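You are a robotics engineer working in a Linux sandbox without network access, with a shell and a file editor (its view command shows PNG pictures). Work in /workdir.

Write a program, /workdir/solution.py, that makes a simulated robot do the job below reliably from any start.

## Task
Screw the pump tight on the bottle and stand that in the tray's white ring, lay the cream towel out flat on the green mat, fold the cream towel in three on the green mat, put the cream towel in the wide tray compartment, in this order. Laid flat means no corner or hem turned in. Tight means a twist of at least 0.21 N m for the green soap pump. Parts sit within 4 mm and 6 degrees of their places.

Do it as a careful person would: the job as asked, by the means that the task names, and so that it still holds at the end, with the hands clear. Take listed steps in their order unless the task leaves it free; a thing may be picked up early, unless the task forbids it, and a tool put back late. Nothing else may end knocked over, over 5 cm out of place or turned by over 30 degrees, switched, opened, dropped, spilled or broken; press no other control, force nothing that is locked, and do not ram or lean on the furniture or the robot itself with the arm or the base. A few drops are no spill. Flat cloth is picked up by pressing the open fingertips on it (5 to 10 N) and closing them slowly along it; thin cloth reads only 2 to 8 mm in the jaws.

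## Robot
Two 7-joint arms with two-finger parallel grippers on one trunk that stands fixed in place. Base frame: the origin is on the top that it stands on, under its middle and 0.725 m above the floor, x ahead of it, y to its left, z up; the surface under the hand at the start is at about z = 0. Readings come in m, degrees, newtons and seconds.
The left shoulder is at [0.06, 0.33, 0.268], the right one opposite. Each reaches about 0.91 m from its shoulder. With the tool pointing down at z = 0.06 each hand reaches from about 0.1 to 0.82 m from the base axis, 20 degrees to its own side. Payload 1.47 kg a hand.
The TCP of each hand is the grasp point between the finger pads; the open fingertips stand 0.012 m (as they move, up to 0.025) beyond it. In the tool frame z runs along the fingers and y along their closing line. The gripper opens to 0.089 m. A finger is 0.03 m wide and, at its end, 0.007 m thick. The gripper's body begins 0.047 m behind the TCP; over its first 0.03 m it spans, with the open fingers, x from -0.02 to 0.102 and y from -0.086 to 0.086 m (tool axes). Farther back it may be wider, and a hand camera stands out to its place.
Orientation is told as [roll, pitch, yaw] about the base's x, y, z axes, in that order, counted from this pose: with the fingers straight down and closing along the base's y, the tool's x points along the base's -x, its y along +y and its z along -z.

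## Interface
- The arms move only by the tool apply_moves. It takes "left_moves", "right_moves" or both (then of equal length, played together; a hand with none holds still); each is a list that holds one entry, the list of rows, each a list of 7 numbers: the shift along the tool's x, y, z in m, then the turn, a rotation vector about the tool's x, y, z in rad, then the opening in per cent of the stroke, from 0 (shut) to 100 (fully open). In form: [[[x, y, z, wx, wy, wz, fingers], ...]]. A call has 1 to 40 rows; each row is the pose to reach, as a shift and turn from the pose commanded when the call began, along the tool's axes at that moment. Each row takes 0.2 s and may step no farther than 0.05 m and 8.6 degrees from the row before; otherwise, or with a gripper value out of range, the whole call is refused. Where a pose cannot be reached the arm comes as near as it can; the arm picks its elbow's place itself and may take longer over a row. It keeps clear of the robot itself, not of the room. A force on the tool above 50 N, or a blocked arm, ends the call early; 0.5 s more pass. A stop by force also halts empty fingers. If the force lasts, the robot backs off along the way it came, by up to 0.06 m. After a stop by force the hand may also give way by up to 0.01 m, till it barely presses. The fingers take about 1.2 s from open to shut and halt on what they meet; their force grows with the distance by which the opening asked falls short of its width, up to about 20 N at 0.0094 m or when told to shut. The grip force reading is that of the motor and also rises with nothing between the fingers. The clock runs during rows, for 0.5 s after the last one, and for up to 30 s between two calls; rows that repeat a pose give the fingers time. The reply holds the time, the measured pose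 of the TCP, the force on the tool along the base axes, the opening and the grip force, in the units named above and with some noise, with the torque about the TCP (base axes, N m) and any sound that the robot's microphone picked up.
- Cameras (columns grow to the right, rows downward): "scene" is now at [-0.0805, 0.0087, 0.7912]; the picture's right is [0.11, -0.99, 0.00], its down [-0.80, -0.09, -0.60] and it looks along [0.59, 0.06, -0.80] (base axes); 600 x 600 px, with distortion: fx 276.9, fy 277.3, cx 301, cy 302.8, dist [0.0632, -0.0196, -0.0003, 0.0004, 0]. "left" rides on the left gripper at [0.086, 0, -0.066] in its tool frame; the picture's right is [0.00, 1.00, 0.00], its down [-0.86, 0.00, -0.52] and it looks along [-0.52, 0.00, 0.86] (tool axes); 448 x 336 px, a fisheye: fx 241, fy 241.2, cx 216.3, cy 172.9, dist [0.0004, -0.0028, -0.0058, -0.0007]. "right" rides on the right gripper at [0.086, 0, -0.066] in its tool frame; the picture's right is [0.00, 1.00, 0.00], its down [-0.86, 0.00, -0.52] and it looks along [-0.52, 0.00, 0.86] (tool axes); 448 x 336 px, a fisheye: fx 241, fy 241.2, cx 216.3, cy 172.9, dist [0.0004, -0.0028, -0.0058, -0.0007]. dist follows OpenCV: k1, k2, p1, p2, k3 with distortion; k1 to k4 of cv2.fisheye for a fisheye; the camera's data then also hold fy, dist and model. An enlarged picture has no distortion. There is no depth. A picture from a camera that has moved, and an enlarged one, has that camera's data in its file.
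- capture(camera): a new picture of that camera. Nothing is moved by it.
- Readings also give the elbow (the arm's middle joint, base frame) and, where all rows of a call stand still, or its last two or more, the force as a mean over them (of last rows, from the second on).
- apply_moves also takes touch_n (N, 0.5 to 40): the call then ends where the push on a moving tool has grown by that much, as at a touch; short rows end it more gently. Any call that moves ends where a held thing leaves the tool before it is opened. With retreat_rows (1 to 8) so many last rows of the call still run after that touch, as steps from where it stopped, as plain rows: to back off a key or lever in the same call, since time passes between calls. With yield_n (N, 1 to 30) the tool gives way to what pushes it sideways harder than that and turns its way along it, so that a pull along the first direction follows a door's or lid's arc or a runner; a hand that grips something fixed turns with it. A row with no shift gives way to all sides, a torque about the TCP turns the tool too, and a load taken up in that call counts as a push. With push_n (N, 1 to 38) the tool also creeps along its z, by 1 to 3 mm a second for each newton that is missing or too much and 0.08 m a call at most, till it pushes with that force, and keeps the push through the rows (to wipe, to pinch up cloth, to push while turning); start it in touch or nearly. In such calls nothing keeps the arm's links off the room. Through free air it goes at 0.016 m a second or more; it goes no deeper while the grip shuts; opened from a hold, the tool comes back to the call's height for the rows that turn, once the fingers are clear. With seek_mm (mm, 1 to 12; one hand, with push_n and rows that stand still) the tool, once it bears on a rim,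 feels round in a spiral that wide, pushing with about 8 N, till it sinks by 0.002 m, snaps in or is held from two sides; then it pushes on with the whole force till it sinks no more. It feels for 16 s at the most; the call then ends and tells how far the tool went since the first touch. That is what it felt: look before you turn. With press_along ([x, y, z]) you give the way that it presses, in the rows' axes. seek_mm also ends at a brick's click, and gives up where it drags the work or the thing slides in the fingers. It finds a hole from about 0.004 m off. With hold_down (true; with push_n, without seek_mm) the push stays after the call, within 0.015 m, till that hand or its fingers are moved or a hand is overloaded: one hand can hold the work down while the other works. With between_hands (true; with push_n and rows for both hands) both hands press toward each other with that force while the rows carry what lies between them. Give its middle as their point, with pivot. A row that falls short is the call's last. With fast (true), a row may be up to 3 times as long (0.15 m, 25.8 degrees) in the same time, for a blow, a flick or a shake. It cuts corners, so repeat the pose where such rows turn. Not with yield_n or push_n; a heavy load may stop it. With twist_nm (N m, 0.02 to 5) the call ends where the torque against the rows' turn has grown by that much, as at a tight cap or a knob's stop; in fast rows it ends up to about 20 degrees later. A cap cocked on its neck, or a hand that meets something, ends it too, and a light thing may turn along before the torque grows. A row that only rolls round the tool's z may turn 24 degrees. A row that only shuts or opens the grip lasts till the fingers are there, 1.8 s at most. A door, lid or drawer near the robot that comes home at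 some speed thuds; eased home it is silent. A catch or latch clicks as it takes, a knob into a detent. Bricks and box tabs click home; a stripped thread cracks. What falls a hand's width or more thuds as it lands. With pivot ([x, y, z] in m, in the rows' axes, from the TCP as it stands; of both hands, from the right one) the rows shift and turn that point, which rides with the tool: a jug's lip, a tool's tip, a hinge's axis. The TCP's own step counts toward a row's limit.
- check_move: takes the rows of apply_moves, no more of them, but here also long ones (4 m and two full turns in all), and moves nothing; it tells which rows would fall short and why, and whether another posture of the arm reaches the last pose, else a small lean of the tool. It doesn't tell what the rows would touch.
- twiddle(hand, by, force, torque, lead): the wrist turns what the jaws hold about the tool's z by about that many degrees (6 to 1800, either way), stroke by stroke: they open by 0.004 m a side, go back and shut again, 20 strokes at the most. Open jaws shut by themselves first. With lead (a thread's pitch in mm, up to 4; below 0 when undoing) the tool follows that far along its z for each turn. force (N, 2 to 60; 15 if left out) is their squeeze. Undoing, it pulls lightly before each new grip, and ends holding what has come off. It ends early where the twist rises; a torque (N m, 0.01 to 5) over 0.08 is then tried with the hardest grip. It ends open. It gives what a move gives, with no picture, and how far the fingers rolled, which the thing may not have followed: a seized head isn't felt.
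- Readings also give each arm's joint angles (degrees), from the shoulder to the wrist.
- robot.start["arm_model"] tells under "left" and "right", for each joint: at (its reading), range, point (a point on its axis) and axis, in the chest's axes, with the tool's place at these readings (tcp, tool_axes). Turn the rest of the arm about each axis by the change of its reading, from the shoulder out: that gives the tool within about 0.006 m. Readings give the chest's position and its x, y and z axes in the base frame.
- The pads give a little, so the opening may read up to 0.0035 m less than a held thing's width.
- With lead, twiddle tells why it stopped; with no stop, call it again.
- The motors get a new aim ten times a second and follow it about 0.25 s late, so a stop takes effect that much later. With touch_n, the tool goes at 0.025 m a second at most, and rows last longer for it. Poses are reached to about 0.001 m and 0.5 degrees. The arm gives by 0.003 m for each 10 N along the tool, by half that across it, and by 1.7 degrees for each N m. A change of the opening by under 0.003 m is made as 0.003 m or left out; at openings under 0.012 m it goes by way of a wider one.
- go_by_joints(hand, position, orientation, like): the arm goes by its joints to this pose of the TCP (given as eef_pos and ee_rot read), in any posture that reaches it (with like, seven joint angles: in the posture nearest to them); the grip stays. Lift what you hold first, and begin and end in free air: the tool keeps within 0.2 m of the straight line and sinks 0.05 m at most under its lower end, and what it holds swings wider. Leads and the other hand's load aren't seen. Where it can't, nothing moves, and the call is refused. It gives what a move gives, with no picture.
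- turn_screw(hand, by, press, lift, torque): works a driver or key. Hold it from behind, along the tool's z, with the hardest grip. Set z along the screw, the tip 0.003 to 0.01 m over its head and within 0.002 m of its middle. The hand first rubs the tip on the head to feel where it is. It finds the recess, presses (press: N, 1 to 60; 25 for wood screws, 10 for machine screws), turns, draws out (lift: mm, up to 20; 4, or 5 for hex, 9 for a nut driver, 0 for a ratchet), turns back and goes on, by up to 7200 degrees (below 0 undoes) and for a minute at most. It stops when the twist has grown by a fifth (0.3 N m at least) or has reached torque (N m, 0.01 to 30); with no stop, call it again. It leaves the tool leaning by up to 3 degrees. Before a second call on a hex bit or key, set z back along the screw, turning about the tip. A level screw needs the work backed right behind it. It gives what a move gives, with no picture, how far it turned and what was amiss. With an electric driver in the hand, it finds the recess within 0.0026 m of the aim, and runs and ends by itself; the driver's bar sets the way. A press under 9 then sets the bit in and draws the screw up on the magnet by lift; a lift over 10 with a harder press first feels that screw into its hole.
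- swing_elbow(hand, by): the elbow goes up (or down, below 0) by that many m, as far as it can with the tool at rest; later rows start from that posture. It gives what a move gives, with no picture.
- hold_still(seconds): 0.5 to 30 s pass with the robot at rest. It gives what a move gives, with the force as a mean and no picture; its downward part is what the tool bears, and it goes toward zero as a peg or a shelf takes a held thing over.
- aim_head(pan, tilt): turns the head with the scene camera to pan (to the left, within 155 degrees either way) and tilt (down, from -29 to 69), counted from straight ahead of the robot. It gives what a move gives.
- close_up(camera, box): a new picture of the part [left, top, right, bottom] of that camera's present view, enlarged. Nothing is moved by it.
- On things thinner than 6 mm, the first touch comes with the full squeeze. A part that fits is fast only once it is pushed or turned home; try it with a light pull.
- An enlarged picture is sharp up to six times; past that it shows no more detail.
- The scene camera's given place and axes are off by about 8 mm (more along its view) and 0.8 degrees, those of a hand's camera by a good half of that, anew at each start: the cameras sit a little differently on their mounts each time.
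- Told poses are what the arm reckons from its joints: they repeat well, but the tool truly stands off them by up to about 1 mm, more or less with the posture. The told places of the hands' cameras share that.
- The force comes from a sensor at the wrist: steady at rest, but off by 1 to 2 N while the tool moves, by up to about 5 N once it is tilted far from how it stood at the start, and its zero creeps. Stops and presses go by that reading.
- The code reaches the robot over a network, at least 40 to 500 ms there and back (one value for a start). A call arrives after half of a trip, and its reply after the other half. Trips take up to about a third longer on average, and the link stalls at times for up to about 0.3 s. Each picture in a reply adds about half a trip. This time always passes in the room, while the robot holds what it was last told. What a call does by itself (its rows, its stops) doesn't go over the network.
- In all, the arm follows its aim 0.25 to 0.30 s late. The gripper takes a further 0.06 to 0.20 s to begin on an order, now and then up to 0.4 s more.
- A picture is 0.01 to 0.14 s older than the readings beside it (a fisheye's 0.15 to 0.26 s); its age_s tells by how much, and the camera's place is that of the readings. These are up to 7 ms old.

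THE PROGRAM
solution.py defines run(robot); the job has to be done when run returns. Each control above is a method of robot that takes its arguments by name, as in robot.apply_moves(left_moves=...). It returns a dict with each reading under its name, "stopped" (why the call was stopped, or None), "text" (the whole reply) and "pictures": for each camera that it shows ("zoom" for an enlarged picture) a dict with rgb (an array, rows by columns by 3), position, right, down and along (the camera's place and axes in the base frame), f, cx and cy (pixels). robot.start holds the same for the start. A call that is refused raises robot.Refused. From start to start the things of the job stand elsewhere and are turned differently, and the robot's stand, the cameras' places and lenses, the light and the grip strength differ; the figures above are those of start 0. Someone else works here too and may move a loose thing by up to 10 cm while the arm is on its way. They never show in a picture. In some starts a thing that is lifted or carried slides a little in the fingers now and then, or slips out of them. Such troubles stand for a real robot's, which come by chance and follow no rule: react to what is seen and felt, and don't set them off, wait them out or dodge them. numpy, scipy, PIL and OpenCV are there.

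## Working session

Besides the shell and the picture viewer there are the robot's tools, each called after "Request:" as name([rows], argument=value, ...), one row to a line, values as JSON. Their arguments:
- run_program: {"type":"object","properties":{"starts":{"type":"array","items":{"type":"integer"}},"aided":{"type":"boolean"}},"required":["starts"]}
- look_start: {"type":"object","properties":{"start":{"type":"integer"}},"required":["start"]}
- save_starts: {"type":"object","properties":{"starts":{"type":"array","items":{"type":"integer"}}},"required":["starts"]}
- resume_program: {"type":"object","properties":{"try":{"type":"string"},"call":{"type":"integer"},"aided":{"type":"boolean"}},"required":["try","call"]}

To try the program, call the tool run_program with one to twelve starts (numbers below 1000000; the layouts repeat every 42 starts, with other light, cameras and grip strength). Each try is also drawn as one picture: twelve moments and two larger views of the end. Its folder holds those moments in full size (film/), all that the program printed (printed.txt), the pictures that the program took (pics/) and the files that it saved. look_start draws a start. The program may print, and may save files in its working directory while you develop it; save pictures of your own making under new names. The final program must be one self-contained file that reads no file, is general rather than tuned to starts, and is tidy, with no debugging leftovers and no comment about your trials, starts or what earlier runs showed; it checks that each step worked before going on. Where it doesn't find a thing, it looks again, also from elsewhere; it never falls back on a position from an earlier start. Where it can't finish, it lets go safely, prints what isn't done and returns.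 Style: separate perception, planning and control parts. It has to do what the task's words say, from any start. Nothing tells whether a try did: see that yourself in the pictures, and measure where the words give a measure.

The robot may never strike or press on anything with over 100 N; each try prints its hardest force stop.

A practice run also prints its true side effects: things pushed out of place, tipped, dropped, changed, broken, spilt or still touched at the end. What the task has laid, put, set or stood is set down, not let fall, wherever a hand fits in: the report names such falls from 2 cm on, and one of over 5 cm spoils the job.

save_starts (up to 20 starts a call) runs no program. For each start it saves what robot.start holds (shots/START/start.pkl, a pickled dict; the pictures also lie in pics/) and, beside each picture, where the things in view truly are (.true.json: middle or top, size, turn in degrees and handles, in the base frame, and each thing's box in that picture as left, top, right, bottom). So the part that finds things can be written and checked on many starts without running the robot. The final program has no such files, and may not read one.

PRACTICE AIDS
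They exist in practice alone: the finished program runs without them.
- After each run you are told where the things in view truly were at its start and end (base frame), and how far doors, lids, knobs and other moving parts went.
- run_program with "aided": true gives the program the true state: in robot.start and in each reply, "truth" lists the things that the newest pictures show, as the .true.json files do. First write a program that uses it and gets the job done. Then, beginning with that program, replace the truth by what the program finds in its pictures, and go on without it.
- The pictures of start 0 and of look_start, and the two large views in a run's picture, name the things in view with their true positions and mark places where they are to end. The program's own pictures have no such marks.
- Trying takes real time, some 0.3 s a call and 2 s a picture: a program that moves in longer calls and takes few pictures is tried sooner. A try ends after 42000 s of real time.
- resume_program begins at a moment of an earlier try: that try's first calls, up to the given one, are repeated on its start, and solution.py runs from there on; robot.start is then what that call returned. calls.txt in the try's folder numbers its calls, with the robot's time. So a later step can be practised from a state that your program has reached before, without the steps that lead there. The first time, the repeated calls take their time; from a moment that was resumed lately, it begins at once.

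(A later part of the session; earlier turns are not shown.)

View /tmp/b.png

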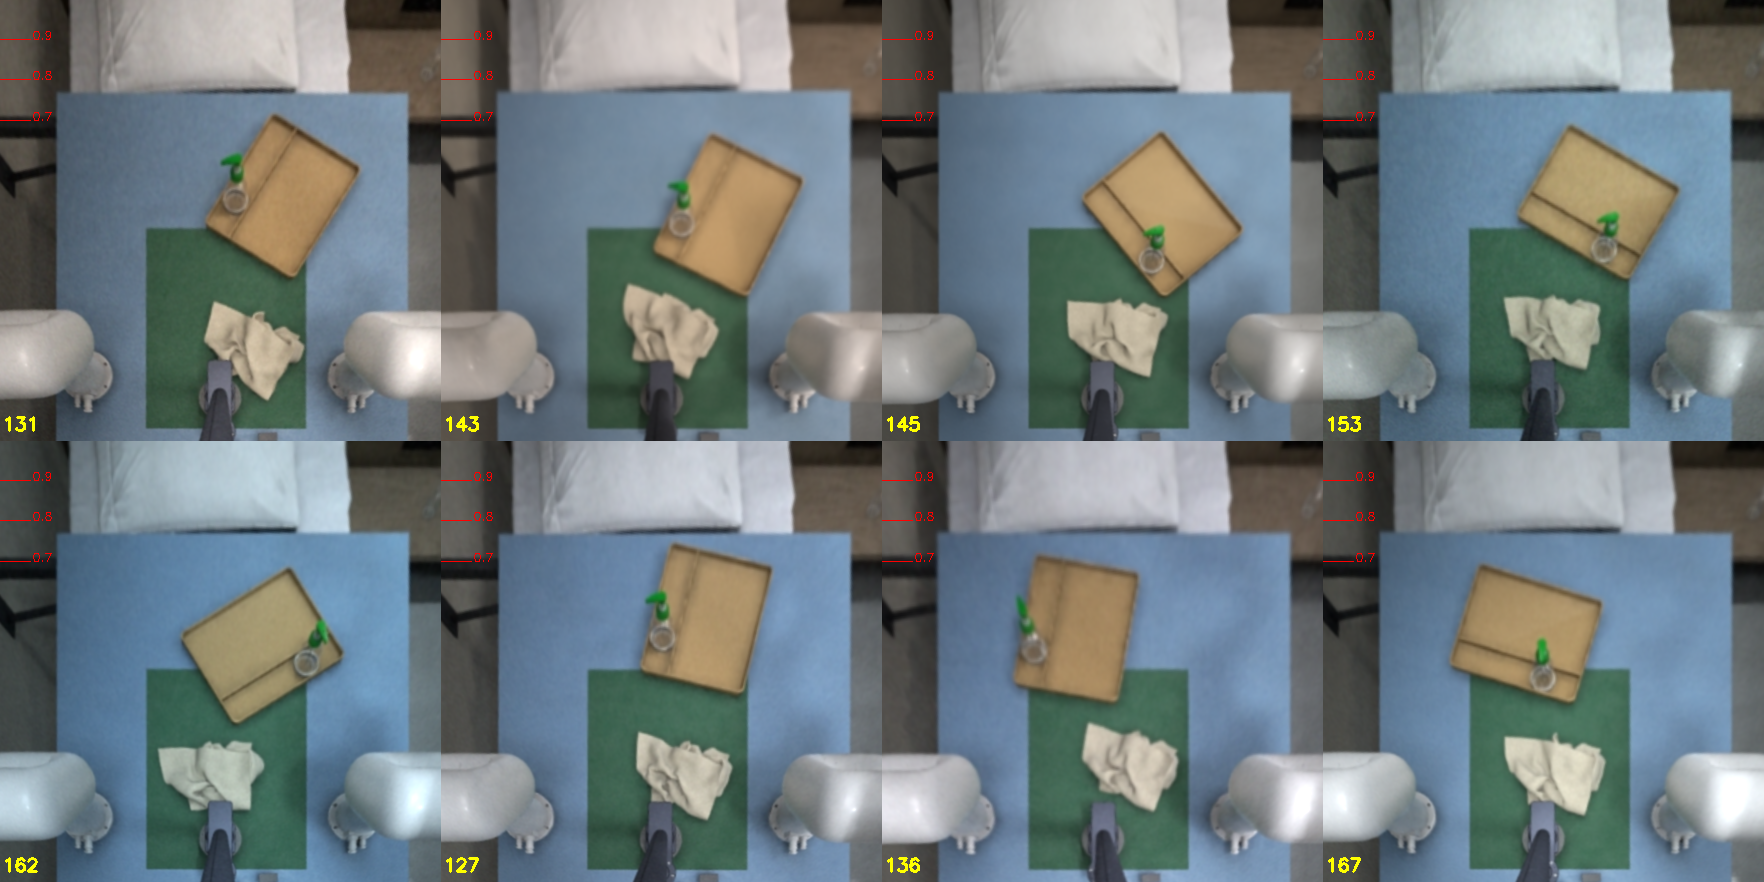

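```bash
cd /workdir && wc -l src/*.py && cat src/37_cloth_plan.py
```

```text
    33 src/00_head.py
   107 src/10_geom.py
   107 src/20_pic.py
   110 src/21_scene.py
   147 src/22_pump_see.py
   227 src/24_towel_see.py
   121 src/30_arm.py
   177 src/35_plan.py
   147 src/36_pump_plan.py
   362 src/37_cloth_plan.py
   187 src/40_rig.py
   182 src/45_eyes.py
   382 src/50_pump.py
   190 src/60_towel.py
   109 src/62_laundry.py
    18 src/90_run.py
  2606 total
# ---------------------------------------------------------------- planning: the towel

PINCH_HEIGHT = 0.02
FINGER_REACH = 0.025            # of the shut fingers beyond the TCP
HOVER_HEIGHT = 0.12
LAY_HEIGHT = 0.009              # of the fingertips when they let go
HANG_HEIGHT = 0.495
HEM_INSET = 0.014               # from a hem to the middle of the fingers that pinch it
SIDE_INSET = 0.02               # and from the hem's end
HEM_OPENING = 0.036
HEM_BITE = HEM_INSET + HEM_OPENING / 2          # the depth of the cloth that such a pinch gathers
PACKET_INSET = 0.012            # from the end of the folded towel to the middle of the fingers
PACKET_OPENING = 0.07
DIAGONAL_SPAN = 0.41
THIRD = TOWEL_SIZE[0] / 3
LAYER = 0.006
DOUBLED_SIZE = np.array([0.48, 0.22])
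TRAY_SLIDE = 0.04
FEET = [(0.0, 0.0, 0.052), (0.06, 0.33, 0.075), (0.06, -0.33, 0.075)]         # of the pole and the arms: x, y, radius


def compartment(tray):
    return Box(tray.world(*COMPARTMENT_IN_TRAY), tray.yaw + 90, COMPARTMENT_SIZE[::-1])


def gap_to_circles(points, circles):
    return np.min([np.linalg.norm(points[..., :2] - (x, y), axis=-1) - radius for x, y, radius in circles], axis=0)


class Sites:
    """Rates places for the towel: on the mat, give or take `overhang`, and clear of all that stands about."""

    def __init__(self, room, overhang):
        self.mat, self.view = room.mat, room.clutter.view
        points = self.view.points
        standing = FEET + [thing[-1, [0, 1, 3]] + [0, 0, 0.015] for thing in room.things.values()]
        wishes = [(room.tray.distance(points), 0.025, 0.015), (room.clutter.field, 0.03, 0.012),
                  (gap_to_circles(points, standing), 0.03, 0.02), (points[..., 0], 0.06, 0.02)]
        self.crowding = sum((np.maximum(wish - gap, 0) / scale) ** 2 + np.maximum(-gap, 0) / 0.003 for gap, wish, scale in wishes)
        self.field = self.crowding + (np.maximum(room.mat.distance(points) + 0.012, 0) / overhang) ** 2

    def _costs(self, centres, yaw, size):
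        shape = Box([0, 0], yaw, size)
        values = self.view.at(self.field, centres[:, None] + np.vstack([shape.grid(45, 2), shape.grid(2, 27), shape.grid(7, 5)]))
        return values.max(1) + 2 * values.mean(1) + np.sum((centres[:, :2] - [0.4, 0.0]) ** 2, axis=1) / 0.25 ** 2

    def cost(self, box):
        return float(self._costs(box.centre[None], box.yaw, box.size)[0])

    def crowded(self, middle, yaw, length):
        """How hemmed in a line is."""
        return float(self.view.at(self.crowding, Box(middle, yaw, [length, 0]).grid(15, 1)).max())

    def best(self, size):
        """The better sites for a rectangle as (cost, box), the best first; they differ in their bearings."""
        found = []
        for quarter, slant in itertools.product((0, 90), (0, -6, 6, -15, 15, -30, 30, 45)):
            yaw, centre = 90 + wrap(self.mat.yaw + quarter + slant - 90, 180), self.mat.centre
            for reach in (0.4, 0.05):
                centres = Box(centre, self.mat.yaw, [reach, reach]).grid(17, 17)
                costs = self._costs(centres, yaw, size)
                centre = centres[costs.argmin()]
            found.append((costs.min() + abs(slant) / 60, Box(centre, yaw, size)))
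        found.sort(key=lambda site: site[0])
        return [site for i, site in enumerate(found) if site[0] < found[0][0] + 6
                and all(abs(wrap(site[1].yaw - better.yaw, 180)) > 10 for _, better in found[:i])]


class Pinch:
    """A way of pinching the cloth at a point.

    `outlet` is the bearing in which the cloth leaves the fingers; they close across it, turned by `twist`."""

    def __init__(self, point, outlet, twist, opening, cost=0.0, lean=0.0, scoop=0.0):
        self.point, self.outlet, self.twist, self.opening, self.cost, self.lean = point, outlet, twist, opening, cost, lean
        self.axes = turn(heading(outlet - 90), scoop) @ tool(outlet + twist, lean)

    def pose(self, height):
        tip = self.point + UP * (height - PINCH_HEIGHT + 0.015 * abs(np.sin(np.radians(self.lean))))
        return tip - self.axes[:, 2] * PINCH_HEIGHT, self.axes

    def held(self, tips, outlet, lean=(0.0, 0.0)):
        """The pose that has the fingertips at a place and the outlet turned to a bearing."""
        axes = tool(outlet + self.twist, *lean)
        return tips - axes[:, 2] * FINGER_REACH, axes


class Way:
    """A script that begins over a pinch and goes on from it."""

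    def __init__(self, pinch, poses, cost=0.0):
        self.pinch, self.cost = pinch, pinch.cost + cost
        self.poses = [pinch.pose(HOVER_HEIGHT), pinch.pose(PINCH_HEIGHT)] + poses


def fingers_clear(room, point, yaw, opening):
    """Whether the open fingertips can land at a point without meeting the tray's walls, the robot or anything else."""
    spots = Box(point, yaw, [0.034, opening + 0.03]).grid(3, 7)
    walls = room.tray.distance(spots)
    inside = compartment(room.tray).distance(spots).max() < 0
    return (inside or walls.min() > 0.004) and gap_to_circles(spots, FEET).min() > 0.005 and room.clutter.distance(spots).min() > 0


def pinches_among(room, places, outlet, opening, scoop=0.0, count=2):
    """Pinches at the cheapest of the places (cost, point, twist) that are clear, with the hand turned and leant variously."""
    places = sorted(((cost + 2 * count_near(room.misses, point, 0.008), point, twist) for cost, point, twist in places), key=lambda place: place[0])
    clear = [place for place in places if fingers_clear(room, place[1], outlet + place[2], opening)]
    return [Pinch(room.floor(point), outlet, twist + flip, opening, cost + abs(lean) / 20, lean, scoop)
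            for cost, point, twist in clear[:count] for flip in (0, 180) for lean in (0, 25, -25)]


def corner_pinches(room, corner):
    """Wide pinches that gather a corner from both sides."""
    places = [(60 * more + abs(twist) / 30, corner.point + heading(corner.inward) * (0.025 + more), twist)
              for more in (0.0, 0.01, 0.025, 0.045, 0.075) for twist in (0, -20, 20, -45, 45, 90)]
    return pinches_among(room, places, corner.inward, 0.071)


def hem_pinches(room, hem, corner, skews=(0,)):
    """Pinches that raise a ridge along a hem, near one of its ends."""
    along = hem.along if corner is hem.corners[0] else -hem.along
    places = [(40 * more + 120 * deeper + abs(skew) / 20,
               corner.point + along * (SIDE_INSET + more) - hem.outward * (HEM_INSET + deeper), 90 + skew)
              for more in (0.0, 0.02, 0.045) for deeper in (0.0, 0.01, 0.025) for skew in skews]
    return pinches_among(room, places, bearing(-hem.outward), HEM_OPENING, count=3 * len(skews) - 1)


def from_foot(hand, point):
    return point - [0.06, 0.33 * SIDE[hand], 0.07]


def strain(hand, point):
    """How hard a point is on an arm: too near its foot, too far away, or across the pole."""
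    distance = np.linalg.norm(from_foot(hand, point))
    return max(0.22 - distance, 0) / 0.03 + max(distance - 0.68, 0) / 0.05 + (point[1] * SIDE[hand] < 0.05) * max(0.2 - point[0], 0) / 0.04


def leaning(hand, point, angle):
    """A lean (angle, bearing) that eases a point: outwards for reach, inwards near the arm's own foot."""
    offset, angle = from_foot(hand, point), min(angle, 25) if point[2] < 0.08 else angle
    if np.linalg.norm(offset[:2]) < 0.32 and np.linalg.norm(offset) < 0.45:
        return 0.9 * angle, bearing(-offset - [0.15, 0, 0])
    return (angle, bearing(offset)) if np.linalg.norm(offset) > 0.55 else (0, 0)


class Lay:
    """Holding the towel up by two points and drawing it down on a site.

    The site's first side points from the right hand to the left one; the hands go across it, `sense` times to its right.
    `span` is the distance between the fingertips, and `bite` the depth of the cloth that is gathered in them."""

    def __init__(self, points, over, site, sense, spans, bite):
        self.points, self.site, self.span, self.onward = points, site, spans[1], -site.across * sense
        self.first_yaw = 90 + wrap(bearing(points["left"] - points["right"]) - 90)
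        self.swivel = 90 + wrap(site.yaw - 90) - self.first_yaw
        depth, onward = site.size[1], self.onward
        hang, end = depth - bite, site.centre + onward * (depth / 2 - bite + 0.003)
        self.start = site.centre - onward * (depth / 2 + 0.033)
        self.frames = [(over + (self.start - over) * t + UP * (hang + 0.075 - 0.03 * t), self.swivel * t, spans[0])
                       for t in np.linspace(0, 1, 2 + int(abs(self.swivel) // 45))]
        self.frames += [(middle, self.swivel, self.span) for middle in (
            self.start + onward * 0.07 + UP * (hang - 0.03), end + onward * 0.004 + UP * 0.035, end + UP * LAY_HEIGHT)]

    def track(self, hand):
        """The hand's places, with the angle that the towel has turned by then."""
        return [(middle + heading(self.first_yaw + swivel) * span / 2 * SIDE[hand], swivel) for middle, swivel, span in self.frames]

    def cost(self, sites):
        """How awkward it is likely to be; infinite where the hands would cross."""
        slants = np.abs([self.first_yaw - 90, self.first_yaw + self.swivel - 90])
        if slants.max() > 112:
            return np.inf
        strains = [strain(hand, point) for hand in HANDS for point in (self.points[hand], self.track(hand)[-4][0], self.track(hand)[-1][0])]
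        return (0.5 * np.sum((slants / 90) ** 2) + abs(self.swivel) / 150 + 0.6 * sum(strains)
                + 0.1 * sites.crowded(self.start, self.site.yaw, self.span))

    def ways(self, hand, pinches, slacks=(0,)):
        track = self.track(hand)
        return [Way(pinch, [pinch.pose(0.07)] + [pinch.held(p, pinch.outlet + swivel + slack, leaning(hand, p, lean)) for p, swivel in track],
                    abs(slack) / 40 + lean / 125) for pinch in pinches for slack in slacks for lean in (0, 25, 50)]


class Trail:
    """Lifting the towel by one point and drawing it down again, so that its lowest corner lies out on the site."""

    def __init__(self, site, hand):
        self.site, self.hand, self.aside = site, hand, site.along * SIDE[hand]
        self.start, self.outlet = site.centre - self.aside * 0.07, bearing(-self.aside)
        self.points = [self.start + self.aside * run + UP * height
                       for run, height in ((0.0, HANG_HEIGHT), (0.08, 0.415), (0.29, 0.195), (0.29, 0.035))]

    def ways(self, pinches):
        return [Way(pinch, [pinch.pose(0.2)] + [pinch.held(p, self.outlet + slack, leaning(self.hand, p, lean)) for p in self.points],
                    abs(slack) / 120 + lean / 250)
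                for pinch in pinches for slack in (0, -60, 60, -120, 120) for lean in (0, 25, 50)]

    def is_whole(self, tail):
        """Whether the tail came down as early as it does when the towel hangs from a corner."""
        return (tail - self.start) @ self.aside < 0.11

    def lays(self, tail):
        """Laying the towel down doubled, with its tail in the other hand."""
        return [Lay({self.hand: self.points[2], OTHER[self.hand]: tail}, self.site.centre, self.site, sense, (0.34, DIAGONAL_SPAN), 0.02)
                for sense in (1, -1)]


def trails(room, sites, corner):
    """Choices (cost, trail, hand, ways) for trailing the towel from a corner; the hand must not hide the tail from the head."""
    pinches = corner_pinches(room, corner)
    for (cost, site), half_turn, hand in itertools.product(sites.best(DOUBLED_SIZE), (0, 180), HANDS):
        trail = Trail(site.facing(site.yaw + half_turn), hand)
        cost += min(lay.cost(sites) for lay in trail.lays(trail.start)) + strain(hand, corner.point) + 8 * max(-trail.aside[0] - 0.2, 0)
        yield cost, trail, hand, lambda trail=trail: trail.ways(pinches)


def hem_lays(room, sites, places, hem):
    """Choices (cost, (lay, hem, face), ways of a hand) for laying the towel out on one of the places (cost, box) by a hem.

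    The face that is up stays up (1) or, from two clean corners, may come to lie below (-1)."""
    square = {corner: corner.clean and corner.angle > 70 for corner in hem.corners}
    pinches = {c: hem_pinches(room, hem, c) if square[c] else corner_pinches(room, c) for c in hem.corners}
    if not all(pinches.values()):
        return
    held = [pinches[corner][0].point for corner in hem.corners]
    over = at_height(np.mean(held, 0) - hem.outward * 0.35 * hem.depth, 0.0)
    span = min(hem.length - 2 * SIDE_INSET, np.linalg.norm(held[0] - held[1]))
    faces = (1, -1) if all(square.values()) else (1,)
    for (cost, site), half_turn, sense, face in itertools.product(places, (0, 180), (1, -1), faces):
        corners = dict(zip(HANDS, hem.corners[::-sense * face]))
        lay = Lay({hand: corners[hand].point for hand in HANDS}, over, site.facing(site.yaw + half_turn + 90 * (not hem.long)),
                  sense, (span - 0.005, span + 0.005), HEM_BITE)
        yield (hem.fault + cost + lay.cost(sites) + 3 * (face < 0), (lay, hem, face),
               lambda hand, lay=lay, at=corners: lay.ways(hand, pinches[at[hand]], (0,) if square[at[hand]] else (0, -30, 30)))


def diagonal_lays(room, sites, trail, held, pose, tail):
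    """Choices for laying the trailed towel down doubled, with its tail in the second hand."""
    hand, other = trail.hand, OTHER[trail.hand]
    pinches = {hand: [Pinch(at_height(pose[0], 0.0), trail.outlet, held.twist, held.opening)], other: corner_pinches(room, tail)}

    def ways(lay, h):
        found = lay.ways(h, pinches[h], (0, -30, 30, -70, 70))
        for way in found if h == hand else []:
            way.poses[:3] = [pose] * 3
        return found
    return [(lay.cost(sites), lay, lambda h, lay=lay: ways(lay, h)) for lay in trail.lays(tail.point)]


def fold_ways(pinches, crease, out, tip_over, below):
    """Turning the flap that lies towards `out` over a crease, onto cloth that is `below` thick."""
    ways = []
    for pinch in pinches:
        reach, poses = 2 * (pinch.point - crease) @ out - 0.012 - pinch.opening / 2, []
        for angle in (25, 60, 90, 120, 155, 180):
            share, rise = (1 - np.cos(np.radians(angle))) / 2, np.sin(np.radians(angle)) * 0.36 * reach
            axes = turn(np.cross(out, UP), tip_over * angle / 180) @ pinch.axes
            tips = pinch.point - out * reach * share + UP * (rise + 0.004 + angle / 180 * (below + 0.004 + tip_over / 7000))
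            poses.append((tips - axes[:, 2] * FINGER_REACH, axes))
        away = poses[-1][0] - axes[:, 2] * 0.04
        ways.append(Way(pinch, poses + [(away, axes), (away + UP * 0.06, axes)]))
    return ways


def folds(room, box, tips, flap, below):
    """Choices for turning a flap over with both hands, from the end that the box faces; `tips` are the cloth's corners."""
    crease = box.world(box.size[0] / 2 - flap, 0)
    hem = Hem(tips[3], tips[0], False)

    def ways_of(corners, tip_over, skews):
        return lambda hand: fold_ways(hem_pinches(room, hem, corners[hand], skews), crease, box.along, tip_over, below)
    return [(cost - hem.along[1] * sense, box, ways_of(dict(zip(HANDS, hem.corners[::-sense])), tip_over, skews))
            for sense in (1, -1) if hem.along[1] * sense > -0.4
            for cost, tip_over, skews in ((0.0, 45, (0,)), (1.5, 0, (0,)), (2.5, 0, (0, -20, 20)))]


def stow_ways(room, packet):
    """Taking the folded towel by one end, carrying it to the tray and drawing it down into the compartment."""
    place, ways = compartment(room.tray), []
    for end, sense in itertools.product((1, -1), (1, -1)):
        places = [(40 * abs(aside) + 100 * deeper, packet.world(end * (packet.size[0] / 2 - PACKET_INSET - deeper), aside), 90)
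                  for aside in (0.0, -0.02, 0.02) for deeper in (0.0, 0.015, 0.03, 0.05)]
        for pinch in pinches_among(room, places, bearing(-end * packet.along), PACKET_OPENING, scoop=8.0):
            ahead, aside = packet.local(pinch.point) * end
            onward, drop = place.along * sense, packet.size[0] / 2 + ahead
            last = (place.centre + onward * (ahead - 0.02) + place.across * sense * aside
                    + UP * (TRAY_FLOOR + FINGER_REACH + LAY_HEIGHT + LAYER))
            first = at_height(last - onward * (drop + 0.005), TRAY_FLOOR + drop + 0.035)
            passing = [gap_to_circles(np.linspace(packet.centre, first, 12), thing[:, [0, 1, 3]]).min() for thing in room.things.values()]
            height = drop + (0.18 if min(passing, default=1.0) < 0.11 else 0.09)
            points = [at_height(first + onward * 0.03, height), first, first + onward * 0.06 - UP * 0.05,
                      last - onward * 0.035 + UP * 0.018, last, last + UP * 0.1]
            for tilt in (0, 25, -25, 45):
                axes = tool(bearing(-onward) + pinch.twist, tilt, bearing(-onward))
                ways.append(Way(pinch, [pinch.pose(0.05), (at_height(packet.centre, height), pinch.axes)] + [(p, axes) for p in points],
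                                abs(tilt - 10) / 50))
    return ways


def tray_slides(room, towel):
    """Ways of taking the tray by a wall and sliding it a little aside, if it leaves the flat towel too little of the mat."""
    tray, (cost, site), ways = room.tray, Sites(room, 0.025).best(TOWEL_SIZE)[0], []
    rim = np.vstack([tray.grid(15, 2), tray.grid(2, 15)])
    shifts = [normal * TRAY_SLIDE for _, normal, _ in sides(site) if room.clutter.distance(rim + normal * TRAY_SLIDE).min() > 0]
    shift = max(shifts, key=lambda shift: site.distance(rim + shift).min(), default=np.zeros(3))
    if cost < 3.5 or site.distance(rim + shift).min() < site.distance(rim).min() + TRAY_SLIDE / 2:
        return ways
    for (middle, normal, _), aside, twist, lean in itertools.product(sides(tray), np.linspace(-0.09, 0.09, 7), (90, 270), (0, 25, -25)):
        wall = Box(middle - normal * TRAY_WALL / 2 + np.cross(UP, normal) * aside, bearing(normal), [0.06, 0.05])
        if compartment(tray).distance(wall.corners()[1:3]).max() < 0 and wall.distance(towel.points).min() > 0.02:
            lever = abs(np.cross(wall.centre - tray.centre, unit(shift))[2])
            pinch = Pinch(at_height(wall.centre, TRAY_FLOOR + 0.009), wall.yaw, twist, 0.03, lever / 0.04 + abs(lean) / 12, lean)
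            grip, axes = pinch.pose(PINCH_HEIGHT)
            ways.append(Way(pinch, [(grip + shift, axes), (grip + shift + UP * 0.08, axes)]))
    return ways


class Chooser:
    """Rehearses the more promising of some choices and takes the best; after setbacks it varies its choice."""

    def __init__(self, planner):
        self.planner, self.doubt, self.chance = planner, 0.0, np.random.default_rng(0)

    def _best(self, choices, rehearse, most=10):
        found = []
        costed = [(choice[0] + self.doubt * self.chance.normal(), choice[1:]) for choice in choices if np.isfinite(choice[0])]
        for cost, choice in sorted(costed, key=lambda pair: pair[0])[:most]:
            if len(found) == 3 or any(merit - paid > 11.0 - cost for merit, paid, _ in found):
                break
            merit, result = rehearse(*choice)
            found += [(merit, cost, result)] if result else []
        return max(found, key=lambda option: option[0] - option[1])[2] if found else None

    def _costs(self, ways):
        return np.array([way.cost for way in ways]) + 0.3 * self.doubt * self.chance.normal(size=len(ways))

    def one(self, choices, now):
        """For choices (cost, subject, hand, ways): the best subject, hand, plans and ways; or None."""
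        def rehearse(subject, hand, make_ways):
            ways = make_ways()
            plans = ways and self.planner.one(hand, [way.poses for way in ways], now, self._costs(ways))
            plan = plans and self.planner.reachable(hand, plans, now)
            return (plan.merit + 5.5, (subject, hand, plans, ways)) if plan else (0.0, None)
        return self._best(choices, rehearse)

    def two(self, choices, now, from_here=()):
        """For choices (cost, subject, ways of a hand): the best subject, plans and pinches, in the order of moving; or None."""
        def rehearse(subject, ways_of):
            ways = {hand: ways_of(hand) for hand in HANDS}
            plans = all(ways.values()) and self.planner.both({h: [way.poses for way in ways[h]] for h in HANDS}, now,
                                                             {h: self._costs(ways[h]) for h in HANDS}, from_here)
            for order in (HANDS, HANDS[::-1]) if plans else ():
                places, moving = dict(now), [hand for hand in order if hand not in from_here]
                for hand in moving:
                    if not self.planner.route(hand, plans[hand].joints[0], places):
                        break
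                    places[hand] = plans[hand].joints[0]
                else:
                    return plans["left"].merit, (subject, plans, {h: ways[h][plans[h].index].pinch for h in moving})
            return 0.0, None
        return self._best(choices, rehearse)
```

```bash
cd /workdir && cat src/60_towel.py src/62_laundry.py src/90_run.py
```

```text
# ---------------------------------------------------------------- the job: the towel

class Cloth:
    """The hands' skills with the towel."""

    def __init__(self, rig, eyes):
        self.rig, self.eyes, self.room, self.chooser = rig, eyes, rig.planner.room, Chooser(rig.planner)
        self.seen = None

    def look(self, around, height):
        """The towel's outline, seen with the arms out of the way."""
        self.rig.rest_both()
        self.seen = self.eyes.find_towel(around, height)
        self.room.clutter.update(self.seen)
        return self.seen

    def still_there(self):
        if self.seen.has_moved(self.eyes.towel(self.seen.around, self.seen.height)):
            raise Mishap("the towel has moved")

    def pinch(self, pinches, push=8):
        """Sets the fingertips of these hands on the cloth, then shuts them slowly along it."""
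        rig = self.rig
        if not rig.follow({hand: [pinch.pose(0.055)] for hand, pinch in pinches.items()}, step=0.03,
                          grips={hand: percent(pinch.opening) for hand, pinch in pinches.items()}):
            raise Mishap("the hands don't get down to the towel")
        for hand, pinch in pinches.items():
            rig.move(hand, pinch.pose(0.008), step=0.004, touch_n=3)
        for hand in pinches:
            for _ in range(3):
                grips = np.linspace(percent(rig.gap(hand)), 0, 2 + int(rig.gap(hand) / 0.016))
                if rig.set_fingers([hand], *[grips[0]] * 3, *grips, push_n=push, press_along=(rig.pose(hand)[1].T @ -UP).tolist()):
                    break
        rig.follow({hand: [(rig.pose(hand)[0] + UP * 0.008, rig.pose(hand)[1])] for hand in pinches})
        missed = [pinch.point for hand, pinch in pinches.items() if not rig.holds(hand)]
        self.room.misses = self.room.misses + missed if missed else []
        if missed:
            raise Mishap("the fingers closed on nothing")

    def let_go(self, hands):
        rig = self.rig
        rig.set_fingers(hands, 50)
        rig.follow({hand: [(rig.pose(hand)[0] + UP * 0.08, rig.pose(hand)[1])] for hand in hands}, step=0.025)

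    def carry(self, scripts, **options):
        """Moves hands that must get through and keep their hold on the cloth."""
        if not self.rig.follow(scripts, **options) or not all(map(self.rig.holds, scripts)):
            raise Mishap(self.rig.stopped() or "the towel was lost or a pose was out of reach")

    def take(self, plans, pinches):
        """Brings the hands over their places, one after the other, and pinches."""
        for hand in pinches:
            self.rig.begin(hand, [plans[hand]], check=False)
        if len(pinches) > 1:
            if not self.rig.in_reach({hand: plans[hand].poses[1:] for hand in HANDS}):
                for hand in HANDS:
                    self.rig.planner.bar(hand, plans[hand].joints[0])
                raise Mishap("the arms would be in each other's way")
            self.still_there()
        self.pinch(pinches)

    def stretch(self, limit):
        """Draws the hands apart until the cloth is taut; gives the distance between the fingertips."""
        rig = self.rig
        between = rig.tips("left") - rig.tips("right")
        more = unit(between) * (limit - np.linalg.norm(between)) / 2
        rig.follow({hand: [(rig.pose(hand)[0] + more * SIDE[hand], rig.pose(hand)[1])] for hand in HANDS}, step=0.004, touch_n=3)
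        return float(np.linalg.norm(rig.tips("left") - rig.tips("right")))

    def lay(self, lay, plans, widest):
        """Lifts the towel with both hands, draws it taut and lays it down."""
        self.carry({hand: plans[hand].poses[2:-3] for hand in HANDS}, step=0.035, smooth=True)
        wider = lay.site.along * (self.stretch(widest) - 0.002 - lay.span) / 2
        poses = {hand: [(position + wider * SIDE[hand], axes) for position, axes in plans[hand].poses[-3:]] for hand in HANDS}
        self.carry({hand: poses[hand][:2] for hand in HANDS}, step=0.02, smooth=True)
        self.carry({hand: poses[hand][2:] for hand in HANDS}, step=0.01)
        self.let_go(HANDS)

    def make_room(self):
        """Slides the tray a little aside where the flat towel would not fit beside it."""
        rig, room = self.rig, self.room
        ways = tray_slides(room, self.seen)
        found = self.chooser.one([(0.0, None, hand, lambda: ways) for hand in HANDS], rig.joints())
        if not found:
            return
        hand = found[1]
        plan = rig.begin(hand, found[2])
        pinch = ways[plan.index].pinch
        rig.carry(hand, pinch.pose(0.04), step=0.02, grip=percent(pinch.opening), rest=2)
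        if rig.move(hand, plan.poses[1], step=0.004, touch_n=4):
            rig.set_fingers([hand], 20, 10, 0)
            if rig.holds(hand):
                rig.move(hand, plan.poses[2], step=0.003, touch_n=20)
                room.set_tray(Box(room.tray.centre + rig.pose(hand)[0] - plan.poses[1][0], room.tray.yaw, TRAY_SIZE))
        self.let_go([hand])

    def homes(self):
        """The best sites (cost, box) for the flat towel, rated also by how well the arms can fold it there."""
        rated = []
        for cost, site in Sites(self.room, 0.025).best(TOWEL_SIZE)[:4]:
            ends = [folds(self.room, box, [Corner(point, 0.0) for point in box.corners()], THIRD, LAYER)
                    for box in (site, site.facing(site.yaw + 180))]
            chosen = [self.chooser.two(choices, dict.fromkeys(HANDS, REST_POSTURE)) for choices in ends]
            rated.append((1.5 * cost - 0.6 * min(found[1]["left"].merit if found else -10.0 for found in chosen), site))
        least = min(cost for cost, _ in rated)
        return [(cost - least, site) for cost, site in rated if cost < least + 4]

    def lay_by_hem(self, sites, places, hems):
        """Lays the towel out by one of the hems; gives the lay, that hem and the face that is up, or None if the arms can't."""
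        chosen = self.chooser.two([choice for hem in hems for choice in hem_lays(self.room, sites, places, hem)], self.rig.joints())
        if not chosen:
            return None
        (lay, hem, face), plans, pinches = chosen
        self.take(plans, pinches)
        self.lay(lay, plans, hem.length - 2 * SIDE_INSET + 0.02)
        return lay, hem, face

    def lay_by_diagonal(self, sites, corner):
        """Trails the towel from a corner, takes the corner that trails last, and lays it doubled; gives that corner, or None."""
        rig = self.rig
        found = self.chooser.one(trails(self.room, sites, corner), rig.joints())
        if not found:
            return None
        trail, hand, plans, ways = found
        plan = rig.begin(hand, plans)
        held, tail, chosen = ways[plan.index].pinch, corner, None
        self.still_there()
        self.pinch({hand: held})
        self.carry({hand: plan.poses[2:4]}, step=0.035, smooth=True, rest=3)
        self.carry({hand: plan.poses[4:6]}, step=0.02, smooth=True)
        trailed = self.eyes.towel(trail.site.centre)
        if len(trailed.points):
            tail = trailed.far_end(at_height(rig.pose(hand)[0], 0.0), -trail.aside)
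            if trail.is_whole(tail.point):
                chosen = self.chooser.two(diagonal_lays(self.room, sites, trail, held, rig.pose(hand), tail), rig.joints(), [hand])
        if chosen:
            self.take(*chosen[1:])
            self.lay(*chosen[:2], DIAGONAL_SPAN)
        else:
            top, axes = plan.poses[3]
            self.carry({hand: [(top, axes), (at_height(top, 0.33), axes), plan.poses[6]]}, step=0.03, smooth=True)
            self.let_go([hand])
            self.chooser.doubt += 0.5
        return tail

    def fold(self, boxes, flap, below):
        """Turns a flap over from the hardest of the ends that the boxes face, and gives that box; None unless the arms can do them all."""
        options = [self.chooser.two(folds(self.room, box, self.seen.tips(box), flap, below), self.rig.joints()) for box in boxes]
        if not all(options):
            return None
        box, plans, pinches = min(options, key=lambda option: option[1]["left"].merit)
        self.take(plans, pinches)
        self.carry({hand: plans[hand].poses[2:-2] for hand in HANDS}, step=0.015, step_angle=5)
        self.rig.set_fingers(HANDS, 25)
        self.rig.follow({hand: plans[hand].poses[-2:] for hand in HANDS}, step=0.012)
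        return box

    def stow(self, packet):
        """Carries the folded towel into the compartment; False if no arm can."""
        ways = stow_ways(self.room, packet)
        found = self.chooser.one([(0.0, packet, hand, lambda: ways) for hand in HANDS], self.rig.joints())
        if not found:
            return False
        hand = found[1]
        plan = self.rig.begin(hand, found[2])
        self.still_there()
        self.pinch({hand: ways[plan.index].pinch}, 10)
        self.carry({hand: plan.poses[2:4]}, step=0.02, smooth=True)
        self.carry({hand: plan.poses[4:6]}, step=0.025, step_angle=6, smooth=True, rest=3)
        self.carry({hand: plan.poses[6:-1]}, step=0.012)
        self.rig.set_fingers([hand], 55)
        self.rig.move(hand, plan.poses[-1], step=0.02)
        return True

    def free_hands(self):
        """Lowers the towel onto the mat if it is held, and lets go."""
        rig = self.rig
        self.chooser.doubt += 0.7
        holding = {hand: rig.pose(hand) for hand in HANDS if rig.holds(hand)}
        middle = np.mean([pose[0] for pose in holding.values()], 0) if holding else np.zeros(3)
        if middle[2] > 0.2:
            home = at_height(Sites(self.room, 0.05).best(DOUBLED_SIZE)[0][1].centre - middle, 0.0)
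            rig.follow({hand: [(position + home, axes)] for hand, (position, axes) in holding.items()}, step=0.025, smooth=True)
        if middle[2] > 0.07:
            rig.follow({hand: [(at_height(rig.pose(hand)[0], 0.06), rig.pose(hand)[1])] for hand in holding}, step=0.025)
        low = [hand for hand in HANDS if rig.pose(hand)[0][2] < 0.3 or hand in holding]
        if low:
            self.let_go(low)


class Laundry:
    """Lays the towel out, folds it in three and stows it; each step begins with a look at what the last one left."""

    def __init__(self, cloth):
        self.cloth, self.room = cloth, cloth.room
        self.folds, self.lays, self.stalls, self.best_share = 0, 0, 0, 0.0
        self.open_end = self.tail = self.homes = None
        self.tried = []         # the outward bearings of the hems that have been held since the towel last opened further
        self.carried = self.stowed = False

    def run(self):
        self.cloth.rig.tolerance = 0.012
        self.room.clutter = Clutter(self.room.mat, self.room.tray, self.cloth.eyes.overviews)
        for _ in range(24):
            try:
                if self.homes is None:
                    self.prepare()
                self.step()
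                if self.stowed:
                    return
            except Mishap as mishap:
                print("trying the towel again:", mishap)
                self.cloth.free_hands()
        raise Failure("the towel could not be laid flat, folded and stowed")

    def undone(self):
        return (["laying the towel flat"] * (self.folds == 0) + ["folding it in three"] * (self.folds < 2)
                + ["putting it in the tray"] * (not self.stowed))

    def prepare(self):
        """Makes room for the flat towel and settles where it may lie."""
        self.cloth.look(self.room.mat.centre, LAYER)
        self.cloth.eyes.follow_tray()
        try:
            self.cloth.make_room()
        finally:
            self.homes = self.cloth.homes()

    def step(self):
        """Does what is next, until the folded towel is seen to lie in the compartment."""
        room = self.room
        seen = self.cloth.look((compartment(room.tray) if self.carried else room.mat).centre,
                               LAYER * (0.7 + 0.6 * self.folds) + TRAY_FLOOR * self.carried)
        box = self.folded_box(seen)
        if self.folds == 2:
            self.cloth.eyes.follow_tray()
            self.stowed, self.carried = self.carried and compartment(room.tray).distance(seen.points).max() < 0.012, True
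            if not (self.stowed or self.cloth.stow(box)):
                raise Failure("the folded towel can't be carried to the tray")
            return
        self.carried = False
        if self.folds == 1:
            folded = self.cloth.fold([box], box.size[0] - THIRD, 2 * LAYER)
        else:
            folded = self.lies_flat(seen) and self.cloth.fold([box, box.facing(box.yaw + 180)], THIRD, LAYER)
        if folded:
            self.folds, self.open_end = self.folds + 1, folded.yaw + 180
            self.stalls, self.best_share, self.tried = 0, 0.0, [folded.yaw]
        else:
            self.folds = 0
            self.spread(seen)

    def folded_box(self, seen):
        """The rectangle that the towel fills; folds that don't show as they should no longer count."""
        box = seen.rectangle()
        filled = seen.share * TOWEL_SIZE.prod() / box.size.prod() > 0.88
        if self.folds == 2 and not (filled and np.all(np.abs(box.size - [0.265, 0.143]) < [0.025, 0.025])):
            self.folds, self.open_end = 1, self.open_end + 180
        if self.folds == 1:
            facing = box.facing(self.open_end)
            if filled and np.all(np.abs(facing.size - [0.283, 0.262]) < [0.028, 0.025]):
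                return facing
            self.folds = 0
        return box

    def lies_flat(self, seen):
        box, sites = seen.rectangle(), Sites(self.room, 0.025)
        full = Box(box.centre, box.yaw, TOWEL_SIZE)
        return (seen.share > 0.95 and seen.shortfall(full) < min(0.012 + 0.001 * self.lays, 0.018)
                and sites.cost(full) < min(sites.cost(home) for _, home in self.homes) + 8 + 2 * self.lays)

    def spread(self, seen):
        """Does the one thing that is likeliest to bring the towel nearer to lying flat."""
        cloth, loose = self.cloth, Sites(self.room, 0.05)
        if seen.share > min(self.best_share + 0.03, 0.93):
            self.stalls, self.tried = 0, self.tried[-1:]
        else:
            self.stalls += 1
        self.best_share = max(self.best_share, seen.share)
        hems = seen.hems() if self.stalls < (2 if seen.share < 0.8 else 4) and seen.share > 0.4 else []
        for hem in hems:
            hem.fault += 5 * sum(abs(wrap(bearing(hem.outward) - tried)) < 40 for tried in self.tried)
        elsewhere = [(cost + (5 if seen.share > DOUBLED_SHARE else 1), site) for cost, site in loose.best(TOWEL_SIZE)
                     if all(abs(wrap(site.yaw - home.yaw, 180)) > 10 for _, home in self.homes)]
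        laid = cloth.lay_by_hem(loose, self.homes + elsewhere, sorted(hems, key=lambda hem: hem.fault)[:3])
        if laid:
            lay, hem, face = laid
            self.tried = [bearing(lay.onward) + face * (tried - bearing(hem.outward)) for tried in self.tried] + [bearing(lay.onward)]
            self.lays += seen.share > 0.9
            return
        self.stalls, self.best_share, self.tried = 0, 0.0, []
        tail = self.tail and seen.share < 0.5 and not self.room.misses and seen.nearest(self.tail.point, 0.02)
        for corner in ([tail] if tail else []) + seen.best_corners(self.room.misses)[:4]:
            self.tail = cloth.lay_by_diagonal(loose, corner)
            if self.tail:
                return
        raise Failure("the towel is out of reach")


# ---------------------------------------------------------------- the job as a whole

def run(robot):
    rig = Rig(robot, Planner(robot.start, Room()))
    eyes = Eyes(rig)
    dispenser, laundry = Dispenser(rig, eyes), Laundry(Cloth(rig, eyes))
    try:
        eyes.survey()
        dispenser.run()
        laundry.run()
        if not eyes.pump_at_ring():
            dispenser.run()
            rig.rest_both()
    except Exception as trouble:        # whatever it is, nothing may stay in the hands
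        print(f"giving up: {trouble}; not done:", ", ".join(dispenser.undone() + laundry.undone()) or "clearing the hands")
        for hand in sorted(HANDS, key=rig.gap):
            with contextlib.suppress(Failure):
                rig.set_down(hand)
```

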